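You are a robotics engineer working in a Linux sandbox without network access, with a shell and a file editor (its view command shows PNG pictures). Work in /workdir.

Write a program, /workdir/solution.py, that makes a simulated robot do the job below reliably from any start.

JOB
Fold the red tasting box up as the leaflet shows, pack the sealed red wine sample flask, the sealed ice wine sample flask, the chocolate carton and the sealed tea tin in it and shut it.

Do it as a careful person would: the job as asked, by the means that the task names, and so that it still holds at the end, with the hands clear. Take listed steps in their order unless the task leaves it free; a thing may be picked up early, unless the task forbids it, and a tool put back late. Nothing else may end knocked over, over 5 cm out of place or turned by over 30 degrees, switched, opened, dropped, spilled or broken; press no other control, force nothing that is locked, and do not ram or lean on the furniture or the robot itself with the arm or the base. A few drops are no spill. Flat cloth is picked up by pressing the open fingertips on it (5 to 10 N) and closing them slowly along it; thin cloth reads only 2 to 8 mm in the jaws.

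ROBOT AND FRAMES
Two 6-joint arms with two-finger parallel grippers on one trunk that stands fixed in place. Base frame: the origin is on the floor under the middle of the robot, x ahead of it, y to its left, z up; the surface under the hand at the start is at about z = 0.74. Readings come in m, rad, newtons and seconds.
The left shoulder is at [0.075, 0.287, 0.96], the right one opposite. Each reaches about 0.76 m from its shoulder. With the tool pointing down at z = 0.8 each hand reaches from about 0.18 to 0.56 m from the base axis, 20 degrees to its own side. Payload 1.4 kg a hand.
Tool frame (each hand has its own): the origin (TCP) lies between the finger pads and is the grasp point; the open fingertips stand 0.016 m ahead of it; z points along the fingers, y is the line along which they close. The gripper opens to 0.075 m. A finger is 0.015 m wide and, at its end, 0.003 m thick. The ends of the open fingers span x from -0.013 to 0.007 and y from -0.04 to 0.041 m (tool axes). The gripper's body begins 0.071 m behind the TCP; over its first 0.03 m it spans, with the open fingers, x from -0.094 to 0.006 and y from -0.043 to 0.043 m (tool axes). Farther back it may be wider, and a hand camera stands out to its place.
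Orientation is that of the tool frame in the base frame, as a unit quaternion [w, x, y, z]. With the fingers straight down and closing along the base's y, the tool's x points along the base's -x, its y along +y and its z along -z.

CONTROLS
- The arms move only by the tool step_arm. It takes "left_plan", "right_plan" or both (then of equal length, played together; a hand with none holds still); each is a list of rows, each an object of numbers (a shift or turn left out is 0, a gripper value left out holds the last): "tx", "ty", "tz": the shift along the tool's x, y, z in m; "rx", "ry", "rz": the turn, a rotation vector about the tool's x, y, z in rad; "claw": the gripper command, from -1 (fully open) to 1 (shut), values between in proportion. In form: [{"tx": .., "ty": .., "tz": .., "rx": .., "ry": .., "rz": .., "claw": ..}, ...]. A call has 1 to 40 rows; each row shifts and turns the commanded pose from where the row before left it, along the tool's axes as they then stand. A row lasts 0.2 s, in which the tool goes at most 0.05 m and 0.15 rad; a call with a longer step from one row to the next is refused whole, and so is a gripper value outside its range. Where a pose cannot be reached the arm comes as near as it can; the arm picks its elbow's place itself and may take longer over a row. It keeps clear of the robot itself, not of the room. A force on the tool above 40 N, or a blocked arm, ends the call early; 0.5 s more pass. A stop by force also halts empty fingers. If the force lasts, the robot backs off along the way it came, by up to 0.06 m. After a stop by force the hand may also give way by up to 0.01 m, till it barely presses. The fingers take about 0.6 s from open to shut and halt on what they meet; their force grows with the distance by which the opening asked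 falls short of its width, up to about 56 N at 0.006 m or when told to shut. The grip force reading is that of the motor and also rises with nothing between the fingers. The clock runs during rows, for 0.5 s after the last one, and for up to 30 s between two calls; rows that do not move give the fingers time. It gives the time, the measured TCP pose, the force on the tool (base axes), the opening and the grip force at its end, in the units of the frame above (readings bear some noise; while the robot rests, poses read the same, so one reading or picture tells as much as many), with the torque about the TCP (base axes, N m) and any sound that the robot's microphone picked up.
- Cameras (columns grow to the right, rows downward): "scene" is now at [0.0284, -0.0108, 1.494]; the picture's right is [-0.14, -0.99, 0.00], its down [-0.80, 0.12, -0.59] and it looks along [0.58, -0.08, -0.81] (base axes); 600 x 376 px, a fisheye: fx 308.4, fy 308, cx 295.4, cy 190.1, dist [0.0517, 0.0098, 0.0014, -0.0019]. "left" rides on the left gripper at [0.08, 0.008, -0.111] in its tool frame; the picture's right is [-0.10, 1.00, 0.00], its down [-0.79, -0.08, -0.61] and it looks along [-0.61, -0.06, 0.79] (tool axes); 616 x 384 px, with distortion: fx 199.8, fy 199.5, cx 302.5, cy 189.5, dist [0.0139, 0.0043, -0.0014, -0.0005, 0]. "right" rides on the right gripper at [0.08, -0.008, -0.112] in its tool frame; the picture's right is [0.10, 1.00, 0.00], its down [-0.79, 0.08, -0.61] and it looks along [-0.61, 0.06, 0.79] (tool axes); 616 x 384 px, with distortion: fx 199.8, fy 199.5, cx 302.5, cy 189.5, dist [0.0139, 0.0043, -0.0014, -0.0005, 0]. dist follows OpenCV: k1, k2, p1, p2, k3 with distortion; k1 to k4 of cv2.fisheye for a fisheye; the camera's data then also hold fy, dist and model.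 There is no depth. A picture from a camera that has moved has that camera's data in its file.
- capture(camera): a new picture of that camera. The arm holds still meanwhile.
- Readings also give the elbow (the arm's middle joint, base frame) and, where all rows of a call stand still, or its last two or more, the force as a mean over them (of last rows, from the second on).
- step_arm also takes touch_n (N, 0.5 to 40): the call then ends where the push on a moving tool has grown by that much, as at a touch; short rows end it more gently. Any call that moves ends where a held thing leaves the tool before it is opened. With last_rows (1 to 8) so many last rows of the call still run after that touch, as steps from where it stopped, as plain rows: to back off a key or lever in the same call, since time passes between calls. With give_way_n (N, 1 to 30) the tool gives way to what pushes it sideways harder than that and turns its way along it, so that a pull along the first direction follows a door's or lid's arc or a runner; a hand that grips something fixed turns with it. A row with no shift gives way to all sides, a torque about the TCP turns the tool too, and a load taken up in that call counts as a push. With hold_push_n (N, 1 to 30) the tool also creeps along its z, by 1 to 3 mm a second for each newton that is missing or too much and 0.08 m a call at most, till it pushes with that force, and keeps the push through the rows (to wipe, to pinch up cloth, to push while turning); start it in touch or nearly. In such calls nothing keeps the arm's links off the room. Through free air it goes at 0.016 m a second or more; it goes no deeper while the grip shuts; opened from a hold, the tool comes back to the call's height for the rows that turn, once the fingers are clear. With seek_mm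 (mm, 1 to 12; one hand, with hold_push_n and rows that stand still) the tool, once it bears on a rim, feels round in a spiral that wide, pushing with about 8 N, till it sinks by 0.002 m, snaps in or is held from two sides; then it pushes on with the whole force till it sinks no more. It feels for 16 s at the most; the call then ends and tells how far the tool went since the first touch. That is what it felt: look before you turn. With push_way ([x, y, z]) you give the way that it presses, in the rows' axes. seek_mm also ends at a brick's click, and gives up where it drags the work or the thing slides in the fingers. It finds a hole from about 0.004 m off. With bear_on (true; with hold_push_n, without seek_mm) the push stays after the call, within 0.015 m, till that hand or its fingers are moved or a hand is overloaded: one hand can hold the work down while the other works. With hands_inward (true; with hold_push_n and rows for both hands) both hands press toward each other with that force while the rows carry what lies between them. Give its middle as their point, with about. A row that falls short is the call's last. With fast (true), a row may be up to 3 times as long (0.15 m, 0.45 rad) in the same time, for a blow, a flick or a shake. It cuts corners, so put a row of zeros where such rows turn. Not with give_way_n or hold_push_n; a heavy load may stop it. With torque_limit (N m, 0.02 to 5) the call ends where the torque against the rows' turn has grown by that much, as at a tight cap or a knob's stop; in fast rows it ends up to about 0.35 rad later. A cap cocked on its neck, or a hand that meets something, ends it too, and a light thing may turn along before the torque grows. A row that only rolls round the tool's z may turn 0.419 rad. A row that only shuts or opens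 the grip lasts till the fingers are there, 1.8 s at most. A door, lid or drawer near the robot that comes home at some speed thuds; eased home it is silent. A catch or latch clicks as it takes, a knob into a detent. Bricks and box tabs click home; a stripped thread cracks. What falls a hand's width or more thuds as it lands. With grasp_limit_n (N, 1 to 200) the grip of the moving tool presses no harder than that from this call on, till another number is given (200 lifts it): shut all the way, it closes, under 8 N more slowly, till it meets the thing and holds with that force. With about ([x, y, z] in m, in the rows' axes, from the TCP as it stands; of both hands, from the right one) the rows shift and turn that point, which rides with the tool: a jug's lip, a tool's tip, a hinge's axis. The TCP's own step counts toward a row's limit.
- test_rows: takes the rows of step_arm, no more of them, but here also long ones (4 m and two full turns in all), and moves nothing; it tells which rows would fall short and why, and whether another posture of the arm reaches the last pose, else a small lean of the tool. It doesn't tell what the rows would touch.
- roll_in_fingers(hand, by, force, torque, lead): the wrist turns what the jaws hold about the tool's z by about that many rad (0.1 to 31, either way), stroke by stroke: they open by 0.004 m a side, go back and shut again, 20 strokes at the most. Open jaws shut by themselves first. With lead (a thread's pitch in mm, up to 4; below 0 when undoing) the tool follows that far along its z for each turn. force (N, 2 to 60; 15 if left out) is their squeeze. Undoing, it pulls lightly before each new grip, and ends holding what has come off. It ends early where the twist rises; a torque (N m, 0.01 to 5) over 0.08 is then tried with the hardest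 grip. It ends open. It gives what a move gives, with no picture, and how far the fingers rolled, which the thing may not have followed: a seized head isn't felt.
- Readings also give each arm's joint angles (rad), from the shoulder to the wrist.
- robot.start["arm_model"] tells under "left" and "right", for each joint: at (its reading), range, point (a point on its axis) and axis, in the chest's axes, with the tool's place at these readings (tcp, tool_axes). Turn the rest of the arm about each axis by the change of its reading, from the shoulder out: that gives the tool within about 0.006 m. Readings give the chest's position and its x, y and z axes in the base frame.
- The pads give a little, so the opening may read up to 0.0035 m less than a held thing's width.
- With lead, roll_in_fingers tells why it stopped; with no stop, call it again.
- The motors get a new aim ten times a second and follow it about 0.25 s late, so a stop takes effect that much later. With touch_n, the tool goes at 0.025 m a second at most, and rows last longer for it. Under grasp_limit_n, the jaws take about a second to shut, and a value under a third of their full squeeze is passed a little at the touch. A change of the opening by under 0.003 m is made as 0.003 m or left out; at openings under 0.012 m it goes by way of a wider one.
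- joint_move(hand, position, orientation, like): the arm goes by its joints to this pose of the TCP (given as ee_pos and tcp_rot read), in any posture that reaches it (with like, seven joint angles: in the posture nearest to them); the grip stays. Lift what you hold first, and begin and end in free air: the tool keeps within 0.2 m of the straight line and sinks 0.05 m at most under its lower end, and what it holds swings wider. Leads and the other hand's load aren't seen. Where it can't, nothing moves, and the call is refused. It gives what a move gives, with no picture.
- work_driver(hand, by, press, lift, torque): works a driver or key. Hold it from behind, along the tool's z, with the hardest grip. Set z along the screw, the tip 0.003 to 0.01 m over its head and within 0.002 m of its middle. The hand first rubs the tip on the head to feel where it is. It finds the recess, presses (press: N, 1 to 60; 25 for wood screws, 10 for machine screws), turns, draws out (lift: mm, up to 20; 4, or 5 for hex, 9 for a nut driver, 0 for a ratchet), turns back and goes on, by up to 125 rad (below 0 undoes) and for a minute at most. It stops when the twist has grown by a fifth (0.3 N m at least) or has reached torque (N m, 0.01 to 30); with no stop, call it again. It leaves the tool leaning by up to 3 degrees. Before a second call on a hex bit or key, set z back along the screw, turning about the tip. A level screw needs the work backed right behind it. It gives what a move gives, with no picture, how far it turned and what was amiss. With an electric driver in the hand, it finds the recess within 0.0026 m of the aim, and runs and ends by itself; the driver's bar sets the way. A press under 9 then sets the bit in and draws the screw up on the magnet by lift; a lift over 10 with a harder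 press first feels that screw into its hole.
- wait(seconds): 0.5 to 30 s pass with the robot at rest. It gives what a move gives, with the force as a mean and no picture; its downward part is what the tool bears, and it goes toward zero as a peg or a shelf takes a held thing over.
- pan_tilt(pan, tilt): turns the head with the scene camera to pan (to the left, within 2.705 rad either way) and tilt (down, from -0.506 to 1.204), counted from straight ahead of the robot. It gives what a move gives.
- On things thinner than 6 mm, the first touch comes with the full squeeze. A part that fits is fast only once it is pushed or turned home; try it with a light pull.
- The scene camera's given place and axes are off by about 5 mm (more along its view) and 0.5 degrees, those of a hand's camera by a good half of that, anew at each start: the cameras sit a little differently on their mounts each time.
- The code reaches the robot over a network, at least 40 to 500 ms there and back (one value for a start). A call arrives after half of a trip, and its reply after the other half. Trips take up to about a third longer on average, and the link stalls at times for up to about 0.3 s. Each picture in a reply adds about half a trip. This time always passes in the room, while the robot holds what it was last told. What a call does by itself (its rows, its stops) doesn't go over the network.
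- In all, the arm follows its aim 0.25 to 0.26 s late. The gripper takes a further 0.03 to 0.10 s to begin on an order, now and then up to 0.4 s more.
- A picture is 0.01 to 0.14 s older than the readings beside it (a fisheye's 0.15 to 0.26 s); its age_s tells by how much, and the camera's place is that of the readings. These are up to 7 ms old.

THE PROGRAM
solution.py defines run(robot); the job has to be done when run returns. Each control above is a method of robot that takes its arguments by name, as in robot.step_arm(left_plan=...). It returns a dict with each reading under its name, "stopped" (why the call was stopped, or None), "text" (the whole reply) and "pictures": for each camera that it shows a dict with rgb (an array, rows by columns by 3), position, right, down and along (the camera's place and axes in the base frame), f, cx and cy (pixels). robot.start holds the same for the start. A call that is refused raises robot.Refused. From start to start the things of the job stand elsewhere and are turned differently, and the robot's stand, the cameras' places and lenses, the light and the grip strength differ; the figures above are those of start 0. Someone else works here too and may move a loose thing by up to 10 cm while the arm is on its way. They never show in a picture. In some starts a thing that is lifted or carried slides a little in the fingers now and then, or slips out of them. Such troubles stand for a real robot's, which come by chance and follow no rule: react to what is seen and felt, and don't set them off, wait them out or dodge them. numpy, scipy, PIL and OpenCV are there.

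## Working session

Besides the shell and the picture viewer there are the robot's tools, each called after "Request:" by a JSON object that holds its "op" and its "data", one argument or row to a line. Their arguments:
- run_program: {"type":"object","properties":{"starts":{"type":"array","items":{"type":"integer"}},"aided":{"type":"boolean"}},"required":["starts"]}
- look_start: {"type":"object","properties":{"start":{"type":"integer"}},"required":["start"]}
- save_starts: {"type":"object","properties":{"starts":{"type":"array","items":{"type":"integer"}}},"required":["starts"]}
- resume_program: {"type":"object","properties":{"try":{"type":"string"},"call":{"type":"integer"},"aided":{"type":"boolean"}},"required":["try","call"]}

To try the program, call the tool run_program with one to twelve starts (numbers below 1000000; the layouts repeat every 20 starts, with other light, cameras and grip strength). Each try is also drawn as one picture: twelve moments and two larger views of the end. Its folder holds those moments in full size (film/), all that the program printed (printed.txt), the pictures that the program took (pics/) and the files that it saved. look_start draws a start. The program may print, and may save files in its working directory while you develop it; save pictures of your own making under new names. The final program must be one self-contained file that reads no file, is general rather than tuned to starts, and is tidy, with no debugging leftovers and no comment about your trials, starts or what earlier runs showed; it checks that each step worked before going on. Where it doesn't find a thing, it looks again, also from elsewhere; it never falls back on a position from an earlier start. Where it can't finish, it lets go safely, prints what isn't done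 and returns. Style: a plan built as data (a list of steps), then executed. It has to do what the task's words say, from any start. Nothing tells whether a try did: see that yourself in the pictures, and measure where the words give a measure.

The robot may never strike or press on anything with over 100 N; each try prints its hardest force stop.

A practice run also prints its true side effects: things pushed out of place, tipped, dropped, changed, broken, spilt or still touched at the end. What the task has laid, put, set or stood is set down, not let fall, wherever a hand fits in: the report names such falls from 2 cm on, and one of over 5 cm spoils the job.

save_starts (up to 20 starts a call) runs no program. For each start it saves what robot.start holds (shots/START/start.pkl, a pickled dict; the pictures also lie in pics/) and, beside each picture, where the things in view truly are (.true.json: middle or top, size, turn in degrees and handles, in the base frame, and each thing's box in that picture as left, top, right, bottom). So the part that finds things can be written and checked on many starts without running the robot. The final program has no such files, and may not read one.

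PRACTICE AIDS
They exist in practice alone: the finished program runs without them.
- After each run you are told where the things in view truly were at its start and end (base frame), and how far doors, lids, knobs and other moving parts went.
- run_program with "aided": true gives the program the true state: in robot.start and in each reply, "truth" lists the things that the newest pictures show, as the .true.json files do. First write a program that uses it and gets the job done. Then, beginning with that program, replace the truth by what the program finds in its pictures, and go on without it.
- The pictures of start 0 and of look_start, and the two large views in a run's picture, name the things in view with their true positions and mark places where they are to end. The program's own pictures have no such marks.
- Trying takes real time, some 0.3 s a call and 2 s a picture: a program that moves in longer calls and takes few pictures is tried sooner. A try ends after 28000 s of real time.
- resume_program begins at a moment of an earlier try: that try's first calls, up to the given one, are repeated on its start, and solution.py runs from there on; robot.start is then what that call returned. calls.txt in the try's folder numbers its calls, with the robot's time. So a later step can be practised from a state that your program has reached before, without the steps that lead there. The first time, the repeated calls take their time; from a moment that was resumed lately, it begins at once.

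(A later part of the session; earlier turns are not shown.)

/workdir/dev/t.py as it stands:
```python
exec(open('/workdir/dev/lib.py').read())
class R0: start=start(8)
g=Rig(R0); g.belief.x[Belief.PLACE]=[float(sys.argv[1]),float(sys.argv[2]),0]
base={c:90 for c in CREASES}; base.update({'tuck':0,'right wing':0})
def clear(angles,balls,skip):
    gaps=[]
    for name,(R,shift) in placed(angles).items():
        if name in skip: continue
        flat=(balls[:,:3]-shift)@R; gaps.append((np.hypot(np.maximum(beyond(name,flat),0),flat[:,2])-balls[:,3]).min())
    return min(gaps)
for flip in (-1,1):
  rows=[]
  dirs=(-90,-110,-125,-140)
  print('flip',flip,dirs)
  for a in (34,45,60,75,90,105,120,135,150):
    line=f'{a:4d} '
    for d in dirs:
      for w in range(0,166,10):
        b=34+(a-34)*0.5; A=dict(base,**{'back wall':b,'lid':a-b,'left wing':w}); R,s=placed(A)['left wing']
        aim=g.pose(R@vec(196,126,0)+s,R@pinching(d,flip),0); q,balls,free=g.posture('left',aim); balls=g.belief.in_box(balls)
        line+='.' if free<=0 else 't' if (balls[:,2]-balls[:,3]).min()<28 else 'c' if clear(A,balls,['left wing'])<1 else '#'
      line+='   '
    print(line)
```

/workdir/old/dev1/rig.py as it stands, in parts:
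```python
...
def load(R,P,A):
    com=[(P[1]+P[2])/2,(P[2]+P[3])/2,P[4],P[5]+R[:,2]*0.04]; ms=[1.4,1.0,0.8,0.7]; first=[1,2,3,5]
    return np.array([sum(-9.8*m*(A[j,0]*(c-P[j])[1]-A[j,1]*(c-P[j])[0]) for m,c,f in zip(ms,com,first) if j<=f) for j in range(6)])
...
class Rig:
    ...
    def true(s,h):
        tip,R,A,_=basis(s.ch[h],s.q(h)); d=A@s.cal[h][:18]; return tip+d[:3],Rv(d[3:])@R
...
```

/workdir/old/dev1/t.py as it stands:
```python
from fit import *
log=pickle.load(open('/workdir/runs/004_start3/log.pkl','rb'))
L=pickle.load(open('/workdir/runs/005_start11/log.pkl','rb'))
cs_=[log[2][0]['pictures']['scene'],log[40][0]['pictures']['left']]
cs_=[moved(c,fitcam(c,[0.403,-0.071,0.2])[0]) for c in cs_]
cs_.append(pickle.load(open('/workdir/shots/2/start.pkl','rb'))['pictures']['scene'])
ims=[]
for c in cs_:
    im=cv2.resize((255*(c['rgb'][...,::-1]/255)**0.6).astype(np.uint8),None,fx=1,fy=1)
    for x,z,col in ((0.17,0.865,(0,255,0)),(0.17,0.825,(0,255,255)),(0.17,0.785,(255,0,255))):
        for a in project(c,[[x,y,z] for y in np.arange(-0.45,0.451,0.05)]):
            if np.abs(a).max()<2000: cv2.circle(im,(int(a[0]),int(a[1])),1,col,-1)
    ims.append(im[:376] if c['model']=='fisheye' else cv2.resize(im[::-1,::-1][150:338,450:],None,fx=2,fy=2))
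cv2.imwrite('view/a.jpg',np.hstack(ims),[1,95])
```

```bash
cd /workdir; cat src/e_rig.py src/f_steps.py
```

```text
# ---------------------------------------------------------------- moving

# Where the fingertips are to be in the base frame, the grip's width (None: as it is), and the force and torque
# with which they are to press there.
Aim = namedtuple('Aim', 'tip R width wrench')
NO_PUSH = np.zeros(6)


def blend(a, b, part):
    return Aim(a.tip + (b.tip - a.tip) * part, a.R @ matrix(rotvec(a.R.T @ b.R) * part),
               a.width + (b.width - a.width) * part, a.wrench + (b.wrench - a.wrench) * part)


class Rig:
    """The robot, with what is known of its errors and of the box."""

    def __init__(self, robot):
        self.robot, self.reply = robot, robot.start
        self.arms = {h: Arm(robot.start['arm_model'][h], np.array(robot.start['chest position'])) for h in HANDS}
        self.belief = Belief(self.arms)
        self.bias = {h: np.zeros(6) for h in HANDS}
        self.command = {h: self.read(h) for h in HANDS}
        self.aim = {h: Aim(*self.tool(h), self.width(h), NO_PUSH) for h in HANDS}

    def call(self, control, **arguments):
        reply = getattr(self.robot, control)(**arguments)
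        if 'left_ee_pos' in reply:
            self.reply = reply
        return reply

    def read(self, hand):
        w, x, y, z = self.reply[hand + '_tcp_rot']
        R = Rotation.from_quat([x, y, z, w]).as_matrix()
        return 1000 * np.array(self.reply[hand + '_ee_pos']) + TIP * R[:, 2], R

    def q(self, hand):
        return self.arms[hand].solve(*self.read(hand), np.array(self.reply[hand + '_joint angles'])[JOINTS])[0]

    def width(self, hand):
        return 1000 * self.reply[hand + '_gripper_width']

    def tool(self, hand):
        return self.belief.tool(hand, self.q(hand))

    def at(self, hand, point=(0, 0, 0)):
        """Where a point of the tool, given from the tip, truly is in the box frame."""
        tip, R = self.tool(hand)
        return self.belief.in_box(tip + R @ point)

    def pose(self, place, R, width=None, point=(0, 0, 0), force=(0, 0, 0)):
        """The Aim that puts a point of the tool at a place and presses there, all given in the box frame."""
        origin, axes = self.belief.box
        lever, force = axes @ R @ point, axes @ force
        return Aim(origin + axes @ place - lever, axes @ R, width, np.r_[force, np.cross(lever, force)])

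    def route(self, paths, step, swing):
        """Cut the hands' paths into rows. Gives each hand's aims and commands, row by row."""
        aims, q = dict(self.aim), {h: self.q(h) for h in HANDS}
        balls = {h: self.belief.balls(h, q[h], aims[h].width) for h in HANDS}
        least_gap = min(3, clearance(*balls.values()) - 3)
        rows = {h: [] for h in paths}
        for k in range(max(map(len, paths.values()))):
            goals = {h: path[min(k, len(path) - 1)] for h, path in paths.items()}
            goals = {h: g._replace(width=aims[h].width) if g.width is None else g for h, g in goals.items()}
            count = int(np.ceil(max(max(norm(g.tip - aims[h].tip) / step, norm(rotvec(aims[h].R.T @ g.R)) / swing,
                                        norm((g.wrench - aims[h].wrench)[:3]) / 2.5, 1) for h, g in goals.items())))
            for i in range(count):
                for h, goal in goals.items():
                    aim, arm = blend(aims[h], goal, (i + 1) / count), self.arms[h]
                    q[h], miss = self.belief.joints(h, aim.tip, aim.R, q[h])
                    command = q[h] + self.bias[h] + arm.jacobian(q[h])[2].T @ aim.wrench / STIFFNESS
                    balls[h] = self.belief.balls(h, q[h], aim.width)
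                    if miss > 1 or arm.room(command) < 0.012 or shelf_clearance(balls[h]) < 3:
                        raise OutOfReach(f'the {h} hand cannot reach {self.belief.in_box(aim.tip).round()}')
                    rows[h].append((aim, arm.pose(command)[:2]))
                if clearance(*balls.values()) < least_gap:
                    raise OutOfReach('the hands would meet')
            aims.update(goals)
        return rows

    def go(self, paths, step=30, swing=0.11, **options):
        """Take each hand through its list of aims, both in step, by at most step (mm) and swing (rad) a row."""
        rows = self.route(paths, step, swing)
        while any(rows.values()):
            plans, command = {h + '_plan': [] for h in rows}, dict(self.command)
            for h in rows:
                for aim, (tip, R) in rows[h][:40]:
                    last_tip, last_R = command[h]
                    shift = (tip - last_tip - TIP * (R - last_R)[:, 2]) @ last_R / 1000
                    values = [*shift, *rotvec(last_R.T @ R), np.clip(1 - 2 * aim.width / OPEN, -1, 1)]
                    plans[h + '_plan'].append(dict(zip(('tx', 'ty', 'tz', 'rx', 'ry', 'rz', 'claw'), map(float, values))))
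                    command[h] = tip, R
            reply = self.call('step_arm', **plans, **options)
            self.command = command
            for h in rows:
                self.aim[h], rows[h] = rows[h][:40][-1][0], rows[h][40:]
            if reply['stopped'] or 'out of reach' in reply['text']:
                for h in HANDS if reply['stopped'] else rows:
                    self.command[h], self.aim[h] = self.read(h), Aim(*self.tool(h), self.aim[h].width, NO_PUSH)
                raise Failed(f"a move was cut short ({reply['stopped'] or 'out of reach'})")

    def settle(self, *hands, within=1.5, tries=2):
        """Work off what sag and friction leave between free hands and their aims."""
        for _ in range(tries):
            off = [h for h in hands if norm(self.tool(h)[0] - self.aim[h].tip) > within]
            if not off:
                return
            for h in off:
                q = self.q(h)
                wanted = self.belief.joints(h, self.aim[h].tip, self.aim[h].R, q)[0]
                self.bias[h] = np.clip(self.bias[h] + 0.8 * (wanted - q), -0.04, 0.04)
            self.go({h: [self.aim[h]] for h in off})

    def wait(self, seconds):
        self.call('wait', seconds=seconds)

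    def shoot(self, camera):
        picture = self.call('capture', camera=camera)['pictures'][camera]
        return Shot(camera, picture, {h: self.q(h) for h in HANDS}, {h: self.width(h) for h in HANDS})

    def learn(self, shot, radius=8):
        """Update the belief by a shot; the aims follow, so that the hands stay where they are."""
        q = {h: self.belief.joints(h, aim.tip, aim.R, self.q(h))[0] for h, aim in self.aim.items()}
        counts = self.belief.update(shot, radius)
        self.aim = {h: Aim(*self.belief.tool(h, q[h]), aim.width, aim.wrench) for h, aim in self.aim.items()}
        return counts

    def look(self, camera, radius=8):
        return self.learn(self.shoot(camera), radius)

    def posture(self, hand, aim):
        """The joint readings for an aim, the arm's balls there, and how freely it gets there (below 0: not at all)."""
        q, miss = self.belief.joints(hand, aim.tip, aim.R, self.arms[hand].posture(aim.tip, aim.R))
        balls = self.belief.balls(hand, q, aim.width or 0)
        return q, balls, -miss if miss > 1 else min(300 * (self.arms[hand].room(q) - 0.05), 2 * shelf_clearance(balls) - 8)

    def lifted(self, hand, aim, height):
        """An aim without its push and at least this high over the table, leaning if only that gets it there."""
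        aim = aim._replace(tip=vec(*aim.tip[:2], max(aim.tip[2], TABLE + height)), wrench=NO_PUSH)
        axis = np.cross(aim.tip - self.arms[hand].points[0], UP)
        leaning = (aim._replace(R=turn(axis / norm(axis), lean) @ aim.R) for lean in range(0, 31, 5))
        return next((a for a in leaning if self.posture(hand, a)[2] > 0), aim)

    def over(self, hand, goal, height, start=None):
        """A path up to this height, across as the joints take it, and down to the goal."""
        ends = [self.lifted(hand, aim, height) for aim in (start or self.aim[hand], goal)]
        a, b = (self.posture(hand, aim)[0] for aim in ends)
        between = [Aim(*self.belief.tool(hand, a + (b - a) * part), goal.width, NO_PUSH) for part in (1 / 3, 2 / 3)]
        return [ends[0], *(self.lifted(hand, aim, height - 10) for aim in between), ends[1], goal]

    def travel(self, goals, height=85):
        """Take the hands over the work to their goals: together, one after the other, or by way of their rests."""
        paths = {h: self.over(h, goal, height) for h, goal in goals.items()}
        choices = [paths] + [{h: path if h == first else path[:1] * 3 + path for h, path in paths.items()} for first in goals]
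        away = {h: self.over(h, rest(h), height) for h in goals}
        back = {h: self.over(h, goal, height, rest(h))[1:] for h, goal in goals.items()}
        for last in goals:
            choices.append({h: away[h] + away[h][-1:] * 3 + back[h] if h == last else path[:1] * 4 + path
                            for h, path in paths.items()})
        for choice in choices:
            try:
                return self.go(choice, step=40, swing=0.135)
            except OutOfReach as error:
                reason = error
        raise reason


def rest(hand):
    """Where a hand waits, out of the other one's way and out of the head camera's view of the box."""
    return Aim(vec(300, 430 * SIGN[hand], 930), down(-30 * SIGN[hand], -10), None, NO_PUSH)


# ---------------------------------------------------------------- getting ready

# Poses of the left hand (ahead of the box, to its side, height, yaw, pitch, roll) from which it looks at the blank.
LOOKOUTS = [(20, 170, 130, -45, -15, 0), (-30, 130, 70, 20, -25, 0), (90, 130, 60, -10, -5, -25),
            (30, 170, 60, -10, -15, 15), (20, 110, 60, -60, -35, 0), (-40, 140, 60, -90, -5, 20),
            (20, 140, 60, -100, -10, -12), (40, 140, 70, -135, -10, 15), (0, 150, 90, -60, -15, 0)]


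def park(rig, *hands, height=130):
    rig.travel({h: rest(h) for h in hands or HANDS}, height)


def calibrate(rig):
    """Find the blank, and learn from its outline where the hands truly are."""
    park(rig)
    rig.call('pan_tilt', pan=0, tilt=1.05)
    rig.wait(0.5)
    belief, shot = rig.belief, rig.shoot('scene')
    belief.assume(belief.PLACE, (400, 0, 0), 10)
    belief.search(shot, 240, range(-180, 180, 3))
    if not belief.update(shot, 8):
        raise Failed('the flat box is not to be seen')
    origin = np.clip(belief.box[0], (350, -70, TABLE), (400, 70, TABLE))
    for *place, yaw, pitch, roll in LOOKOUTS:
        try:
            rig.go({h: [Aim(origin + mirrored(h, place), mirrored(h, down(yaw, pitch, roll)), 0, NO_PUSH)] * 3
                    for h in HANDS}, swing=0.13)
        except OutOfReach as e:
            rig.say(e)
            continue
        for h in HANDS:
            rig.look(h, 28)
```

```bash
cd /workdir; cat src/g_fold.py src/h_lid.py; cat dev/e5.py dev/harness.py dev/mk.py
```

```text
# ---------------------------------------------------------------- folding

class Hold:
    """A fingertip that keeps the box down, at that one of some places and in that posture in which it has
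    most room beside the other hand's work."""

    def __init__(self, rig, hand, places, work):
        self.rig, self.hand = rig, hand
        busy = np.vstack([rig.posture(OTHER[hand], aim)[1] for aim in work])

        def room(choice):
            _, balls, free = rig.posture(hand, rig.pose(*choice, 0))
            upper = rig.belief.in_box(balls[balls[:, 2] > TABLE + 25])
            return min(free, clearance(balls, busy), 3 * card_clearance(rig.belief.angles, upper) - 10)

        choices = [(vec(*place, 2), mirrored(hand, turn(U, roll) @ down(yaw, pitch)))
                   for place in places for yaw in (20, -15, -50, -90, -125) for pitch in (0, -20, -35) for roll in (0, -25)]
        self.place, self.R = max(choices, key=room)
        rig.say('hold', self.place, self.R[:, 0], self.R[:, 2], round(room((self.place, self.R))))
        self.spot = rig.pose(self.place, self.R, 0)
        self.above = rig.pose(self.place + 10 * UP, self.R, 0)

    def take(self, force):
        self.spot = self.rig.pose(self.place, self.R, 0)
        self.rig.go({self.hand: [self.press(0), self.press(force)]}, step=8)

    def press(self, force, against=(0, 0, 0)):
        return self.spot._replace(wrench=np.r_[self.rig.belief.box[1] @ against - force * UP, 0, 0, 0])


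class Flap:
    """A flap that lies on the table, as worked on with the flat back of one hand's shut fingers."""

    def __init__(self, rig, hand, creases, hinge, length, R):
        self.rig, self.hand, self.creases, self.hinge, self.length, self.R = rig, hand, creases, vec(*hinge, 0), length, R
        self.out = PANELS[creases[0]].out
        self.touch = -2 * np.sign(R[:, 1] @ self.out) * V + 6 * np.clip(-10 * R[2, 0], -1, 1) * U

    @property
    def angle(self):
        return sum(self.rig.belief.angles[crease] for crease in self.creases)

    def expect(self, angle, spread):
        for crease in self.creases:
            self.rig.belief.expect(crease, angle / len(self.creases), spread / len(self.creases))

    def ray(self, angle):
        return self.out * cos(angle) + UP * sin(angle)

    def pose(self, place, lean, force=(0, 0, 0), width=0):
        """The leading fingertip at a place given from the crease. The hand leans over the flap (below 0: away from
        it) by as nearly this angle as the arm can."""
        touch = self.touch + np.sign(self.touch[1]) * width / 2 * V
        for change in sorted(range(-12, 60, 3), key=abs):
            R = turn(np.cross(self.out, UP), lean + change) @ self.R
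            aim = self.rig.pose(self.hinge + place, R, width, touch, force)
            if self.rig.posture(self.hand, aim)[2] > 0:
                return aim
        raise OutOfReach(f'the {self.hand} hand cannot reach the {self.creases[-1]}')


def take_position(rig, flap, hold):
    """Hold the box down with one hand, bring the other beside the flap's edge and look."""
    beside = flap.pose(flap.out * (flap.length + 10) + 10 * UP, 15)
    rig.travel({flap.hand: beside, hold.hand: hold.above})
    rig.settle(*HANDS, within=2.5, tries=1)
    hold.take(12)
    rig.belief.loosen(2)
    rig.look(flap.hand)


def prise(rig, flap, hold, push=12):
    """Get a flap's edge off the table: press on it toward the crease and take it up by friction."""
    out, length = flap.out, flap.length
    for _ in range(5):
        if flap.angle > 9:
            return
        rig.go({flap.hand: [flap.pose(out * (length + 7) + 3 * UP, 15), flap.pose(out * (length + 5), 15, -2 * UP),
                            flap.pose(out * length, 15, -3 * out - 2 * UP), flap.pose(out * length, 15, -push * out - 2 * UP)],
                hold.hand: [hold.press(14)] * 3 + [hold.press(14, 0.7 * push * out)]}, step=5)
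        arc = [(0, 1), (3, 1), (7, 1), (12, 1), (19, 1), (28, 0.95), (38, 0.9), (48, 0.8), (58, 0.6)]
        rig.go({flap.hand: [flap.pose(length * flap.ray(a), 15 + 0.15 * a,
                                      min(2.5, 1 + 0.3 * a) * flap.ray(a + 90) - push * part * flap.ray(a)) for a, part in arc],
                hold.hand: [hold.press(14, 0.7 * push * part * cos(a) * out) for a, part in arc]}, step=20)
        rig.go({flap.hand: [flap.pose((length + 9) * flap.ray(42), 15), flap.pose(out * (length + 10) + 14 * UP, 15)],
                hold.hand: [hold.press(10)]})
        flap.expect(16, 12)
        rig.belief.loosen(2)
        rig.look(flap.hand, 12)
        rig.look(hold.hand, 8)
        rig.tell('prise')
    raise Failed(f'the {flap.creases[-1]} does not come off the table')


def overfold(rig, flap, hold, to, seconds):
    """Go under a raised flap, bend it this far over and keep it there while the crease sets."""
    length, start = flap.length, flap.angle

    def under(angle, push):
        lean = np.interp(angle, [10, 50], [-10, -30])
        place = length * flap.ray(angle) - 13 * flap.ray(max(angle, 85 + lean))
        return flap.pose(vec(*place[:2], max(place[2], 0) + 1), lean, push * flap.ray(min(angle + 90, max(angle + 90, 150))))

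    first = under(start, 0)
    path = [first._replace(tip=first.tip + rig.belief.box[1] @ flap.out * 9)]
    path += [under(a, np.interp(a, [start, start + 25], [1, 2.5])) for a in np.linspace(start, to, 10)]
    rig.go({flap.hand: path + [under(to, 4)], hold.hand: [hold.press(10)]}, step=13)
    rig.wait(seconds)
    rig.go({flap.hand: [flap.pose((length - 10) * flap.ray(a), -30) for a in (to - 25, 100, 60)]}, step=20)
    flap.expect(0.6 * to, 8)


def raise_side(rig, hand):
    s = SIGN[hand]
    flap = Flap(rig, hand, [hand + ' side'], (0, 106 * s), 51, down())
    hold = Hold(rig, OTHER[hand], [(10, -38 * s), (10, -20 * s)], [flap.pose(35 * flap.ray(70), 25), flap.pose(38 * flap.ray(145), -30)])
    take_position(rig, flap, hold)
    prise(rig, flap, hold)
    overfold(rig, flap, hold, 143, 6)
    rig.look(hand)
    rig.tell('side')


def fold_ear(rig, hand, end):
    """Pinch an ear and turn it in as far as the wrist goes. Its side is kept short of upright, or the ear would jam."""
    s, e, side, ear = SIGN[hand], {'front': -1, 'back': 1}[end], hand + ' side', f'{hand} {end} ear'
    start = rig.belief.angles[ear]

    def grip(way, angle, width=0, lift=0):
        R, shift = placed({side: min(rig.belief.angles[side], 84), ear: angle})[ear]
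        return rig.pose(R @ vec(e * 104, s * (132 + lift), 0) + shift, R @ turn(U, -90 * s) @ down(*way), width)

    def farthest(way):
        angle = start
        while angle < 150 and rig.posture(hand, grip(way, angle))[2] > 0:
            angle += 3
        return angle - 3

    way = max(((yaw, pitch) for pitch in (0, -8, 8, -16) for yaw in (0, 180)), key=farthest)
    most = farthest(way)
    rig.say(ear, way, most)
    stroke = [grip(way, a) for a in np.linspace(start, most, int((most - start) / 7) + 2)]
    hold = Hold(rig, OTHER[hand], [(190, -50 * s)], stroke[::4])
    rig.travel({hand: grip(way, start, 24, 32), hold.hand: hold.above})
    hold.take(6)
    rig.belief.loosen(3)
    rig.look(hand)
    rig.go({hand: [grip(way, start, 24, 20), grip(way, start, 24)]}, step=15)
    rig.settle(hand, within=2.5, tries=1)
    rig.go({hand: [grip(way, a) for a in [start] * 2 + [*np.arange(start, most, 7), most]]}, swing=0.135)
    if most > 120:
        rig.wait(5)
    back = 0.6 * most - (0 if most > 120 else 8)
    rig.go({hand: [grip(way, a) for a in np.arange(most, back, -7)] + [grip(way, back, 20)] * 3 + [grip(way, back, 20, 36)]}, swing=0.135)
    rig.belief.expect(ear, back, 8)
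    rig.belief.loosen(3)
    rig.look(hand, 12)
    rig.tell(ear)


def pinching(direction, flip):
    """Tool axes, as on the flat blank, of fingers that pinch a panel and point this way along it."""
    along = vec(cos(direction), sin(direction), 0)
    return np.c_[np.cross(flip * UP, along), flip * UP, along]


def tip_tray(rig, wall, angle, grip_u, pitch, crease_x, end_x):
    """Take the tray by both sides and tip it onto a wall, so that the table folds that wall up."""
    hinge, out = PANELS[wall].hinge, PANELS[wall].out
    slide = crease_x - rig.belief.box[0][0] - hinge[0]

    def grip(hand, tilt, width=0, lift=0, push=0, base=0):
        s, side = SIGN[hand], hand + ' side'
        R, shift = placed({side: 92 if out[0] > 0 else min(rig.belief.angles[side], 88)})[side]
        tipped = turn(np.cross(UP, out), tilt)
        place = hinge + tipped @ (R @ vec(grip_u, s * (137 + lift), 0) + shift - hinge)
        return rig.pose(place + U * (base + (slide - base) * (1 - cos(tilt)) / (1 - cos(angle))), tipped @ R @ pinching(-s * (90 + pitch), -s),
                        width, force=-push * UP)

    def both(stages, **options):
        rig.go({h: [grip(h, *stage) for stage in stages] for h in HANDS}, **options)

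    rig.travel({h: grip(h, 0, 24, 35) for h in HANDS})
    rig.belief.loosen(3)
    for h in HANDS:
        rig.look(h)
    both([(0, 24, 25), (0, 24)], step=15)
    rig.settle(*HANDS, within=2.5, tries=1)
    tilts = np.linspace(0, angle, 15)
    both([(0,)] * 3 + [(a, 0, 0, 2) for a in tilts])
    rig.wait(5)
    rig.shoot('scene')
    moved = end_x - rig.belief.box[0][0]
    both([(a, 0, 0, 0, moved) for a in [*tilts[::-1], 0]] + [(0, 20, lift, 0, moved) for lift in (0, 0, 0, 40)])
    rig.belief.x[Belief.PLACE] += rig.belief.box[1] @ U * moved
    rig.belief.expect(wall, 0.6 * angle, 8)
    rig.belief.loosen(4)
    for h in HANDS:
        rig.look(h, 12)
    rig.tell(wall)


def roll_front(rig, hand):
    """Push the front wall up against a side that the other hand keeps upright, roll the inner wall over the ears
    with one finger while the other backs the front wall, and pinch the two together till the tabs are home."""
    s, v, other = SIGN[hand], 15 * SIGN[hand], OTHER[hand]
    R0 = mirrored(hand, down(-90, -15))
    ahead = np.sign(R0[0, 1]) * V

    def at(wall, roll, lean, width, push=0, off=2):
        R, shift = placed({'front wall': wall, 'wall top': roll / 2, 'inner wall': roll / 2})['inner wall']
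        place = R @ vec(-171.5, v, -off) + shift + 15 * turn(V, max(wall + roll, 104 + lean)) @ U
        return rig.pose(place, turn(V, lean) @ R0, width, ahead * width / 2, push * R[:, 2])

    def side(angle, width, lift=0, push=0):
        R, shift = placed({other + ' side': angle})[other + ' side']
        return rig.pose(R @ vec(12, -s * (135 + lift), 0) + shift, R @ pinching(s * 95, s), width, force=push * vec(0, s * 0.5, -1))

    wall, now = rig.belief.angles['front wall'], rig.belief.angles[other + ' side']
    stages = [(wall, 0, -5, 0, 0, 14), (wall, 0, -5, 0), (60, 8, -15, 0, 1), (80, 22, -20, 20, 1.5), (90, 35, -25, 44, 2), (92, 60, -25, 44, 3), (92, 90, -20, 44, 4),
              (91, 115, -10, 40, 4), (90, 140, 0, 32, 3)]
    rig.travel({hand: at(*stages[0]), other: side(now, 24, 35)}, 110)
    rig.go({other: [side(now, 24), side(now, 24), side(90, 0), side(90, 0), side(92, 0, 0, 6)]}, step=15)
    rig.belief.loosen(2)
    rig.belief.expect(other + ' side', 91, 2)
    rig.look(hand)

    def astride(z, width, lean=0, push=0):
        return rig.pose((-66, v, z), turn(V, lean) @ R0, width, -ahead * max(width, 6) / 2, -push * UP)

    rig.go({hand: [at(*stage) for stage in stages]}, step=12)
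    rig.go({hand: [astride(4, 26, 0, 10)]}, step=12)
    rig.go({hand: [astride(7, 24), astride(8, 14)]}, step=12)
    rig.go({hand: [astride(8, 0, -3), astride(8, 0, -8), astride(8, 0)]}, step=12)
    rig.shoot(hand)
    rig.wait(2)
    rig.go({hand: [rig.pose((-63, v, z), R0, 26) for z in (10, 10, 10, 75)], other: [side(90, 20)] * 3 + [side(90, 20, 40)]})
    for crease in ('front wall', 'wall top', 'inner wall', *(f'{h} {part}' for h in HANDS for part in ('side', 'front ear'))):
        rig.belief.expect(crease, 90, 1)
    rig.belief.loosen(4)
    rig.look(hand, 12)
    rig.look(other, 12)
    rig.tell('rolled')


def fold_lid_flap(rig, hand, flap):
    """Pinch a wing or the tuck, and turn it in as far as the wrist goes, with the lid where that is farthest."""
    s, other = SIGN[hand], OTHER[hand]
    spot, ways, lids = ((262, 60), (130, 140, 150, 165), [(45, 15), (45, 25)]) if flap == 'tuck' else \
        ((196, 126), (100, 108, 116, 124, 130), [(45, 42)])

    def grip(way, back, lid, angle, width=0, away=0, sink=0):
        places = placed({'back wall': back, 'lid': lid, flap: angle})
        R, shift = places[flap]
        return rig.pose(R @ mirrored(hand, (*spot, 0)) + shift - sink * sin(angle) * places['lid'][0][:, 2],
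                        R @ pinching(-s * way, -s), width, away * UP)

    def reaches(*stage):
        return rig.posture(hand, grip(*stage))[2] > 0

    def lid():
        return rig.belief.angles['back wall'], rig.belief.angles['lid']

    def span(choice):
        way, bent = choice
        least = next((a for a in range(10, 41, 5) if reaches(way, *lid(), a, 36, 35, 35) and reaches(way, *lid(), a)), None)
        most = next((a for a in range(110 if flap == 'tuck' else 150, 80, -2) if reaches(way, *bent, a)), None)
        return (most, -least) if most and least else (0, 0)

    way, bent = max(((way, bent) for way in ways for bent in lids), key=span)
    most, least = np.abs(span((way, bent)))
    rig.say(flap, way, bent, most, least)
    press = [rig.pose((-25, -96 * s, z), mirrored(other, down(0, 0, -60)), 0, force=-f * UP) for z, f in ((64, 0), (51, 0), (51, 8))]
    rig.travel({hand: grip(way, *lid(), least, 36, 35, 35), other: press[0]}, 110)
    rig.go({other: press[1:]}, step=8)
    rig.belief.loosen(3)
    rig.look(hand, 12)
    rig.settle(hand, within=2.5, tries=1)
    rig.go({hand: [grip(way, *lid(), least, 36, 0, 35)]}, step=15)
    rig.shoot(hand)
    start, rest = vec(*lid(), least), 0.58 * most
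    stages = [start, start, *np.linspace(start, (*bent, 80), 6), *np.linspace((*bent, 80), (*bent, most), 8)[1:]]
    rig.go({hand: [grip(way, *stage) for stage in stages]}, step=15)
    rig.wait(5)
    rig.go({hand: [grip(way, *bent, a) for a in np.linspace(most, rest, 8)]}, step=15)
    free = (40, 20)
    if flap == 'tuck':
        far = next(a for a in range(66, 20, -3) if reaches(way, 50, a, 45))
        rig.say('far', far)
        rig.go({hand: [grip(way, *stage) for stage in np.linspace((*bent, rest), (50, far, 45), 5)]}, step=15)
        rig.wait(3)
        free = (48, 0.55 * far)
    rig.go({hand: [grip(way, *free, rest)] + [grip(way, *free, rest, 24)] * 3 + [grip(way, *free, rest, 24, 45)]}, step=15)
    for crease, angle in zip(('back wall', 'lid', flap), (*free, rest)):
        rig.belief.expect(crease, angle, 6)
    rig.belief.loosen(3)
    rig.look(other, 12)
    rig.look(hand, 12)
    rig.tell(flap)


def main(g):
    tip_tray(g,'back wall',85,25,-46,250,345)
    if DRY: g.belief.expect('back wall',34)
    fold_lid_flap(g,'left','left wing')
    fold_lid_flap(g,'right','right wing')
    g.go({'right':[g.pose((60,-110,200),down(0,-30),20)]})
    fold_lid_flap(g,'right','tuck')
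    g.shoot('scene')
import pickle, traceback
DRY=False
def I(v): return ','.join(str(int(round(x))) for x in v)
def AB(n): return ''.join(w[0] for w in n.replace('red tasting box ','').replace('lid wing','wing').replace('lid flap','tuck').split()).upper()
def tang(T): return ' '.join(sorted(f"{AB(t['name'])}={t['now']:.0f}" for t in T or [] if 'now' in t and abs(t['now'])>2))+''.join(f" B{I(np.array(t['centre'])*1000)},{t['yaw']+90:.0f},{t.get('tilt',0):.0f}" for t in T or [] if t['name']=='red tasting box')
class Dev(Rig):
    def __init__(s,robot):
        s.io=dict(out=open('out.txt','w'),log=[],states={},T=None)
        if STATE:
            d=pickle.loads(STATE); A={}
            for h in HANDS: A[h]=Arm.__new__(Arm); A[h].__dict__.update(d['arms'][h])
            b=Belief(A); b.__dict__.update(d['belief']); d.update(arms=A,belief=b,aim={h:Aim(*a) for h,a in d['aim'].items()},robot=robot); s.__dict__.update(d)
        else: s.calls=0; Rig.__init__(s,robot)
    def mark(s):
        d={k:v for k,v in s.__dict__.items() if k not in('io','robot')}
        d.update(arms={h:a.__dict__ for h,a in s.arms.items()},belief={k:v for k,v in s.belief.__dict__.items() if k!='arms'},aim={h:tuple(a) for h,a in s.aim.items()},reply={k:v for k,v in s.reply.items() if k not in('pictures','truth')})
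        s.io['states'][s.calls]=pickle.dumps(d)
    def say(s,*a): print(*a,file=s.io['out'],flush=True)
    def call(s,control,**k):
        s.mark(); r=Rig.call(s,control,**k); s.calls+=1
        if r.get('truth'): s.io['T']=r['truth']
        extra=[(k,r[k]) for k in r if not any(x in k for x in ('allow','_ee_pos','_tcp_rot','contact_force','wrist_torque','gripper_width','finger_force','joint angles','_elbow','chest','head pan','mean force','stops so far')) and k not in ('stopped','text','time','truth','pictures','taken')]
        if extra: s.say(f'#{s.calls} !!',str(extra)[:200])
        return r
    def show(s,*hs,tag=''):
        o=f'#{s.calls} {tag}'
        for h in hs:
            t=s.at(h); o+=f" {h[0]} {I(t)} e {I(t-s.belief.in_box(s.aim[h].tip))} F {I(s.reply[h+'_contact_force'])} w{s.width(h):.0f}"
        s.say(o,'|',tang(s.io['T']))
    def go(s,paths,*a,**k):
        import sys
        try: Rig.go(s,paths,*a,**k)
        finally:
            f=sys._getframe(1)
            if f.f_code.co_name not in ('settle','calibrate','travel','take'): s.show(*paths,tag=f.f_code.co_name)
    def shoot(s,camera):
        sh=Rig.shoot(s,camera); s.io['log'].append(dict(call=s.calls,shot=(camera,sh.picture,sh.q,sh.widths),x=s.belief.x.copy(),P=s.belief.P.copy(),truth=s.io['T'])); return sh
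    def look(s,camera,*a,**k):
        if DRY: s.calls+=1; return {n:(50,50) for n in PANELS}
        r=Rig.look(s,camera,*a,**k); s.io['log'][-1].update(x1=s.belief.x.copy(),counts=r)
        if not r: s.say(f'#{s.calls} look {camera} FAILED')
        return r
    def tell(s,tag=''):
        s.say(f"#{s.calls} [{tag}] t={s.reply['time']:.0f} est",' '.join(sorted(f'{AB(n)}={a:.0f}' for n,a in s.belief.angles.items() if abs(a)>2)),'B'+I(s.belief.x[Belief.PLACE]),'| true',tang(s.io['T']))
    def cheat(s):
        for t in s.io['T'] or []:
            n=t['name'].replace('red tasting box ','').replace('lid wing','wing').replace('lid flap','tuck')
            if 'now' in t and n in CREASES: s.belief.expect(n,t['now'],2)
def run(robot):
    np.set_printoptions(suppress=True,linewidth=200,precision=2)
    g=Dev(robot)
    try: main(g)
    except Exception: g.say(f'#{g.calls}',' / '.join(l.strip() for l in traceback.format_exc().splitlines() if 'File' in l and 'line' in l)[-300:],traceback.format_exc().splitlines()[-1])
    g.mark(); pickle.dump(g.io['log'],open('log.pkl','wb')); pickle.dump(g.io['states'],open('states.pkl','wb'))
# mk.py exp1,exp2 [RUN CALL]
import sys,pickle,glob
st=None
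if len(sys.argv)>2: st=pickle.load(open(glob.glob(f'/workdir/runs/{sys.argv[2]}*/states.pkl')[0],'rb'))[int(sys.argv[3])]
rd=lambda n:open(f'/workdir/dev/{n}.py').read()
open('/workdir/solution.py','w').write(''.join(open(f).read() for f in sorted(glob.glob('/workdir/src/*.py')))+f'\nSTATE={st!r}\n'+rd('harness')+''.join(rd(n) for n in sys.argv[1].split(',')))
```

```bash
cd /workdir; ls runs/022_start8 runs/022_start8/film | head -50; cat runs/022_start8/out.txt | cut -c1-220 | tail -30; cat dev/lib.py dev/pics.py dev/dry.py dev/lay.py; nproc; free -g
```

```text
runs/022_start8:
calls.txt
film
film.png
log.pkl
out.txt
pics
printed.txt
solution.py
states.pkl

runs/022_start8/film:
00_277s.png
01_295s.png
02_295s.png
03_296s.png
04_318s.png
05_336s.png
06_336s.png
07_356s.png
08_376s.png
09_397s.png
10_397s.png
11_397s.png
#146 both l 27,105,33 e 2,0,1 F 0,-1,1 w24 r 23,-105,31 e -2,0,-1 F 0,0,1 w23 | FW=90 LBE=80 LS=89 RBE=86 RS=89 WT=88 B392,22,741,-5,0
#147 both l -108,106,42 e 4,1,0 F 2,1,2 w1 r -109,-101,42 e 3,4,0 F 3,0,3 w1 | BW=84 FW=90 LBE=89 LS=91 RBE=90 RS=91 WT=79 B252,37,805,-6,84
#150 both l -20,104,69 e 1,1,-2 F 1,1,-2 w20 r -24,-104,68 e -2,0,-3 F 0,0,-1 w20 | BW=35 FW=90 LBE=89 LS=92 RBE=89 RS=92 WT=79 B349,27,741,-5,0
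#152 [back wall] t=301 est BW=35 FW=90 IW=90 LBE=81 LFE=90 LS=90 RBE=86 RFE=90 RS=91 WT=90 B346,27,-6 | true BW=35 FW=90 IW=100 LBE=89 LS=92 RBE=89 RS=92 WT=79 B349,27,741,-5,0
left wing 108 (45, 42) 146 35
#154 fold_lid_flap r -28,-96,48 e -3,0,-3 F -1,-1,9 w0 | BW=35 FW=90 IW=100 LBE=89 RBE=89 RS=92 WT=79 B349,27,741,-5,0
#157 fold_lid_flap l 176,123,71 e 1,2,0 F 6,2,0 w36 | BW=35 FW=90 IW=100 LBE=89 LS=92 RBE=89 RS=92 WT=79 B349,27,741,-5,0
#159 fold_lid_flap l 92,84,120 e -1,1,2 F -2,3,1 w1 | BW=50 FW=90 IW=100 L=34 LBE=89 LS=92 LW=145 RBE=88 RS=91 WT=80 B350,27,741,-5,0
#161 fold_lid_flap l 83,105,119 e 1,0,2 F 0,0,2 w1 | FW=90 IW=100 L=40 LBE=89 LS=92 LW=85 RBE=88 RS=91 WT=80 B350,28,741,-5,0
#162 fold_lid_flap l 95,108,145 e 1,0,-2 F 1,-1,0 w24 | BW=40 FW=90 IW=100 L=19 LBE=89 LS=92 LW=85 RBE=88 RS=91 WT=80 B350,28,741,-5,0
#164 [left wing] t=330 est BW=38 FW=90 IW=91 L=21 LBE=81 LFE=90 LS=90 LW=81 RBE=86 RFE=90 RS=91 WT=91 B348,26,-5 | true FW=90 IW=100 L=19 LBE=89 LW=85 RBE=88 RFE=90 RS=91 WT=80 B350,28,741,-5,0
right wing 130 (45, 42) 142 10
#166 fold_lid_flap l -28,96,52 e -3,0,1 F -1,-1,10 w0 | BW=34 FW=90 IW=100 L=17 LBE=88 LS=92 LW=85 RBE=88 WT=80 B347,23,741,-5,0
#167 look right FAILED
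#169 fold_lid_flap r 146,-128,93 e -2,-3,-6 F 0,0,0 w36 | BW=34 FW=90 IW=100 L=17 LBE=88 LS=92 LW=85 RBE=88 WT=80 B347,23,741,-5,0
#171 fold_lid_flap r 91,-83,118 e 0,0,1 F -3,-3,0 w1 | BW=54 FW=90 IW=100 L=32 LBE=88 LS=91 LW=85 RBE=88 RW=142 T=-2 WT=80 B349,23,742,-4,0
#173 fold_lid_flap r 84,-105,117 e 1,0,-1 F 0,1,2 w1 | FW=90 IW=100 L=36 LBE=88 LS=91 LW=85 RBE=88 RS=91 RW=86 WT=80 B351,23,742,-3,0
#174 fold_lid_flap r 110,-112,152 e 1,-2,-4 F -3,-2,-1 w24 | BW=39 FW=90 IW=100 L=17 LBE=88 LS=90 LW=85 RBE=88 RW=83 WT=80 B351,23,741,-3,0
#176 [right wing] t=360 est BW=39 FW=90 IW=91 L=17 LBE=81 LFE=90 LS=90 LW=83 RBE=86 RFE=90 RS=91 RW=79 WT=91 B350,24,-4 | true FW=90 IW=100 L=17 LBE=88 LFE=90 LS=90 RBE=88 RW=83 WT=80 B351,23,741,-3,0
#177 main r 63,-109,199 e 3,1,-1 F 1,1,-1 w21 | BW=39 FW=90 IW=100 LBE=88 LFE=90 LS=90 LW=85 RW=83 WT=80 B351,23,741,-3,0
tuck 140 (45, 15) 110 30
#179 fold_lid_flap l -25,97,52 e 0,1,1 F -3,0,11 w0 | FW=90 IW=100 L=17 LBE=88 LFE=90 LS=91 LW=85 RW=83 WT=80 B350,25,741,-3,0
#181 fold_lid_flap r 190,-61,149 e 0,-1,1 F 0,0,1 w36 | FW=90 IW=100 L=17 LBE=88 LFE=90 LS=91 LW=85 RW=83 WT=80 B350,25,741,-3,0
#183 fold_lid_flap r 143,-60,144 e 4,0,-2 F -1,-2,1 w1 | FW=90 IW=100 L=24 LBE=89 LFE=90 LS=92 RBE=88 RW=83 T=109 WT=80 B351,25,742,-3,1
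#185 fold_lid_flap r 151,-61,160 e 2,-1,-3 F -1,-2,0 w1 | FW=90 IW=100 L=21 LBE=89 LFE=90 LS=92 LW=85 RW=83 T=64 WT=80 B351,25,743,-3,1
far 66
#186 fold_lid_flap r 34,-62,170 e 11,-2,13 F 0,-2,4 w1 | FW=90 IW=100 L=44 LBE=89 LFE=90 LS=92 LW=85 RW=83 T=62 WT=80 B348,26,741,-5,0
#188 fold_lid_flap r 65,-85,192 e 3,4,1 F 3,1,-1 w24 | FW=90 IW=100 L=22 LBE=89 LFE=90 LS=92 LW=85 RW=83 T=63 WT=80 B348,26,741,-5,0
#190 [tuck] t=395 est BW=41 FW=90 IW=91 L=21 LBE=82 LFE=90 LS=90 LW=83 RBE=86 RFE=90 RS=91 RW=82 T=64 WT=91 B346,26,-5 | true FW=90 IW=100 L=22 LBE=89 LFE=90 LS=92 LW=85 RW=83 T=63 WT=80 B348,26,741,-5,0
import glob,pickle,sys,json,time,copy
for _f in sorted(glob.glob('/workdir/src/*.py')): exec(compile(open(_f).read(),_f,'exec'))
np.set_printoptions(suppress=True,linewidth=200,precision=2)
def start(n): return pickle.load(open(f'/workdir/shots/{n}/start.pkl','rb'))
def truth(n):
    T={}
    for f in glob.glob(f'/workdir/shots/{n}/pics/*.true.json'):
        j=json.load(open(f))
        for t in (j if isinstance(j,list) else j.get('things',j)): T[t['name']]=t
    return T
def arms(st): return {h:Arm(st['arm_model'][h],np.array(st['chest position'])) for h in HANDS}
def mkshot(cam,pic,read): return Shot(cam,pic,{h:np.array(read[h+'_joint angles'])[JOINTS] for h in HANDS},{h:1000*read[h+'_gripper_width'] for h in HANDS})
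def total(r): return tuple(np.sum(list(r.values()),0).tolist())
def draw(b,shot,z=2,text=''):
    im=cv2.resize(np.ascontiguousarray(shot.picture['rgb'][...,::-1]),None,fx=z,fy=z,interpolation=cv2.INTER_CUBIC); v=b.view(shot)[0]; pl=placed(b.angles)
    T,S=(np.array(c)[RIM_PANEL] for c in zip(*pl.values())); P=np.einsum('nij,nj->ni',T,RIM)+S
    ok=(first_hit(pl,v.eye,P)>1-2/np.linalg.norm(P-v.eye,axis=1))&v.shows(P,b.in_box(shot.balls(b)))
    for p in v.project(P[ok]): cv2.circle(im,tuple(int(round(a*16)) for a in (p+.5)*z-.5),10,(0,255,0),-1,cv2.LINE_AA,4)
    if shot.camera!='scene': im=np.ascontiguousarray(im[::-1,::-1])
    cv2.putText(im,text,(4,16),0,0.5,(255,255,0),1); return im
def sheet(ims,cols,scale=1,name='/workdir/view/a.jpg'):
    H=max(i.shape[0] for i in ims); W=max(i.shape[1] for i in ims); ims=[np.pad(i,((0,H-i.shape[0]),(0,W-i.shape[1]),(0,0))) for i in ims]
    ims+=[ims[0]*0]*(-len(ims)%cols); S=np.vstack([np.hstack(ims[i:i+cols]) for i in range(0,len(ims),cols)])
    cv2.imwrite(name,cv2.resize(S,None,fx=scale,fy=scale,interpolation=cv2.INTER_AREA),[1,90])
# pics.py RUN cols scale sel  (sel: python slice or list of call numbers)
exec(open('/workdir/dev/lib.py').read())
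d=sorted(glob.glob(f'/workdir/runs/{sys.argv[1]}*/'))[-1]; L=pickle.load(open(d+'log.pkl','rb')); sel=sys.argv[4]
L=eval(f'L[{sel}]') if ':' in sel else [l for l in L if l['call'] in eval(f'[{sel}]')]
b=Belief(arms(start(11))); ims=[]
for l in L:
    b.x=l.get('x1',l['x']); sh=Shot(*l['shot']); t=f"#{l['call']} {sh.camera} {total(l['counts']) if l.get('counts') else ''}"
    if len(sys.argv)>5: b.x=b.x.copy(); b.x[61]+=5000
    ims.append(draw(b,sh,float(sys.argv[3]),t))
sheet(ims,int(sys.argv[2]))
# kinematic dry run of solution.py: dry.py [start]
import os,sys; os.makedirs('/tmp/dry',exist_ok=True); os.chdir('/tmp/dry')
exec(compile(open('/workdir/solution.py').read(),'solution.py','exec'))
DRY=True
class Fake:
    class Refused(Exception): pass
    def __init__(s,n):
        s.start=pickle.load(open(f'/workdir/shots/{n}/start.pkl','rb')); s.r={k:v for k,v in s.start.items() if k not in('arm_model',)}
        g=Dev(s); s.a=g.arms; s.c=dict(g.command); s.r.update(g.reply); s.r.update(stopped=None,text='')
    def step_arm(s,**k):
        for h in HANDS:
            if h+'_plan' not in k: continue
            p,R=s.c[h]; p=p-TIP*R[:,2]; q=np.array(s.r[h+'_joint angles'])[JOINTS]; n=len(k[h+'_plan'])
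            for w in k[h+'_plan']:
                t=np.array([w['tx'],w['ty'],w['tz']]); r=[w['rx'],w['ry'],w['rz']]; assert norm(t)<=0.05 and norm(r)<=0.15,(t,r)
                p=p+R@t*1000; R=R@matrix(r); q=s.a[h].solve(p+TIP*R[:,2],R,q)[0]
            s.c[h]=(p+TIP*R[:,2],R); s.r.update({h+'_ee_pos':p/1000,h+'_tcp_rot':np.roll(Rotation.from_matrix(R).as_quat(),1),h+'_joint angles':np.insert(q,2,0),h+'_gripper_width':(1-w['claw'])*0.0375})
        s.r['time']+=0.2*n+0.7; return dict(s.r)
    def wait(s,seconds): s.r['time']+=seconds; return dict(s.r)
    def pan_tilt(s,**k): return dict(s.r)
    def capture(s,camera): return dict(pictures=s.start['pictures'])
_go=Dev.go
def go(s,paths,*a,**k):
    _go(s,paths,*a,**k)
    for h in paths:
        q=s.belief.joints(h,*s.aim[h][:2],s.q(h))[0]; p,R=s.arms[h].pose(q)[:2]
        s.robot.r.update({h+'_ee_pos':(p-TIP*R[:,2])/1000,h+'_tcp_rot':np.roll(Rotation.from_matrix(R).as_quat(),1),h+'_joint angles':np.insert(q,2,0)})
    s.reply=dict(s.robot.r)
Dev.go=go
if __name__=='__main__':
  for n in sys.argv[1:] or [11]:
    f=Fake(n); t0=f.r['time']; run(f)
    print(n,''.join(l for l in open('out.txt') if '|' not in l),'sim s',round(f.r['time']-t0))
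import json,glob
for s in range(20):
    T={}
    for c in ['scene','left','right']:
        for t in json.load(open(f'shots/{s}/pics/000_{c}.true.json'))['things']: T[t['name']]=t
    out=f'{s:2d} '
    for n,k in [('red tasting box','box'),('sealed red wine sample flask','red'),('sealed ice wine sample flask','ice'),('chocolate carton','choc'),('sealed tea tin','tin')]:
        if n in T:
            t=T[n]; out+=f"{k} {t['centre'][:2]} {t['yaw']} {t['size'] if k=='box' else ''}| "
    print(out)
    print('     ',[ (n,T[n].get('size')) for n in T if 'moves' not in T[n]][1:], len(T))
2
               total        used        free      shared  buff/cache   available
Mem:               3           0           3           0           0           3
Swap:              0           0           0
```

View /workdir/start0/pics/000_scene.png

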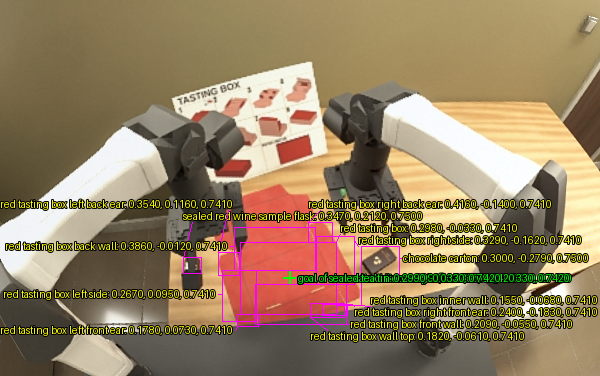

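View /workdir/runs/022_start8/film/11_397s.png

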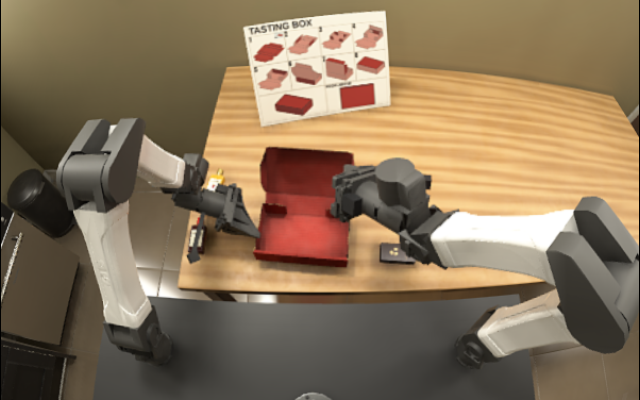

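```bash
cd /workdir; python3 - <<'EOF'
import json
for t in json.load(open('shots/8/pics/000_scene.true.json'))['things']: print(t)
EOF
cat runs/022_start8/printed.txt | head; cat dev/t2.py
```

```text
{'name': 'red tasting box', 'centre': [0.406, 0.012, 0.741], 'size': [0.212, 0.129, 0.002], 'yaw': -95.0, 'tilt': 0, 'foot_top_z': [0.74, 0.742], 'box': [167, 140, 253, 211]}
{'name': 'sealed red wine sample flask', 'centre': [0.348, 0.291, 0.75], 'size': [0.04, 0.096, 0.021], 'yaw': -89.0, 'tilt': 0, 'foot_top_z': [0.74, 0.761], 'box': [112, 221, 136, 259]}
{'name': 'red tasting box inside', 'top': [0.408, 0.012, 0.742], 'size': [0.186, 0.096], 'yaw': -95.0}
{'name': 'sealed ice wine sample flask', 'centre': [0.5, 0.269, 0.75], 'size': [0.04, 0.096, 0.021], 'yaw': -99.0, 'tilt': 0, 'foot_top_z': [0.74, 0.761], 'box': [110, 174, 124, 204]}
{'name': 'chocolate carton', 'centre': [0.305, -0.2, 0.75], 'size': [0.045, 0.085, 0.02], 'yaw': 175.0, 'tilt': 0, 'foot_top_z': [0.74, 0.76], 'box': [279, 153, 316, 182]}
{'name': 'sealed tea tin', 'centre': [0.508, -0.208, 0.751], 'size': [0.05, 0.05, 0.022], 'yaw': 47.0, 'tilt': 0, 'foot_top_z': [0.74, 0.762]}
{'name': 'red tasting box left front ear', 'centre': [0.327, 0.152, 0.741], 'handles': [[0.304, 0.143, 0.741]], 'moves': 'turns', 'axis': [0.09, 1.0, 0.0], 'pivot': [0.357, 0.15, 0.741], 'now': -0.0, 'shut_open': [90.0, 0.0], 'box': [160, 210, 183, 236]}
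{'name': 'red tasting box right front ear', 'centre': [0.303, -0.11, 0.741], 'handles': [[0.281, -0.104, 0.741]], 'moves': 'turns', 'axis': [0.09, 1.0, 0.0], 'pivot': [0.332, -0.114, 0.741], 'now': -0.0, 'shut_open': [90.0, 0.0], 'box': [254, 172, 278, 198]}
{'name': 'red tasting box wall top', 'centre': [0.288, 0.023, 0.741], 'moves': 'turns', 'axis': [0.09, 1.0, 0.0], 'pivot': [0.29, 0.023, 0.741], 'now': -0.0, 'shut_open': [90.0, 0.0], 'box': [184, 197, 261, 231]}
{'name': 'red tasting box front wall', 'centre': [0.316, 0.021, 0.741], 'moves': 'turns', 'axis': [0.09, 1.0, 0.0], 'pivot': [0.342, 0.018, 0.741], 'now': -0.0, 'shut_open': [90.0, 0.0], 'box': [178, 179, 261, 230]}
{'name': 'red tasting box left side', 'centre': [0.419, 0.144, 0.741], 'moves': 'turns', 'axis': [1.0, -0.09, 0.0], 'pivot': [0.416, 0.118, 0.741], 'now': 0.0, 'shut_open': [90.0, 0.0], 'box': [151, 169, 178, 216]}
{'name': 'red tasting box inner wall', 'centre': [0.26, 0.026, 0.741], 'handles': [[0.242, 0.027, 0.741]], 'moves': 'turns', 'axis': [0.09, 1.0, 0.0], 'pivot': [0.286, 0.024, 0.741], 'now': -0.0, 'shut_open': [90.0, 0.0], 'box': [185, 199, 267, 250]}
{'name': 'red tasting box right side', 'centre': [0.394, -0.119, 0.741], 'moves': 'turns', 'axis': [-1.0, 0.09, 0.0], 'pivot': [0.397, -0.093, 0.741], 'now': 0.0, 'shut_open': [90.0, 0.0], 'box': [238, 134, 265, 179]}
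{'name': 'red tasting box left back ear', 'centre': [0.508, 0.135, 0.741], 'handles': [[0.528, 0.123, 0.741]], 'moves': 'turns', 'axis': [-0.09, -1.0, 0.0], 'pivot': [0.48, 0.139, 0.741], 'now': 0.0, 'shut_open': [90.0, 0.0], 'box': [151, 152, 166, 175]}
{'name': 'red tasting box back wall', 'centre': [0.497, 0.004, 0.741], 'moves': 'turns', 'axis': [-0.09, -1.0, 0.0], 'pivot': [0.471, 0.007, 0.741], 'now': -0.0, 'shut_open': [90.0, 0.0], 'box': [162, 132, 237, 168]}
{'name': 'red tasting box right back ear', 'centre': [0.484, -0.127, 0.741], 'handles': [[0.505, -0.125, 0.741]], 'moves': 'turns', 'axis': [-0.09, -1.0, 0.0], 'pivot': [0.456, -0.125, 0.741], 'now': 0.0, 'shut_open': [90.0, 0.0]}
exec(open('/workdir/dev/t.py').read().split('for flip')[0])
def wing(d,a,w):
    b=34+(a-34)*0.5; A=dict(base,**{'back wall':b,'lid':a-b,'left wing':w}); R,s=placed(A)['left wing']
    return g.posture('left',g.pose(R@vec(196,126,0)+s,R@pinching(d,-1),0))[1]
holds={}
for v in (-80,-60):
  for p in (-30,-45,-55): holds['front',v,p]=g.pose((-63,v,38),down(90,p),0)
for u in (-40,0,30):
  for p in (-50,0,25): holds['side',u,p]=g.pose((u,-106,36),down(0,p),0)
for u in (-30,20):
  for r in (45,65): holds['top',u,r]=g.pose((u,-96,50),down(0,0,r),0)
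for k,aim in holds.items():
    q,balls,free=g.posture('right',aim)
    print(k,round(free),[round(min(clearance(balls,wing(d,85,w)) for w in range(90,m+1,10))) for d,m in ((-110,100),(-110,130),(-125,140),(-140,150))],
      round(min(clear(dict(base,**{'back wall':b,'lid':l}),g.belief.in_box(balls),['front wall','wall top','inner wall','right side','right front ear']) for b,l in ((34,0),(60,25),(80,45),(90,60)))))
```

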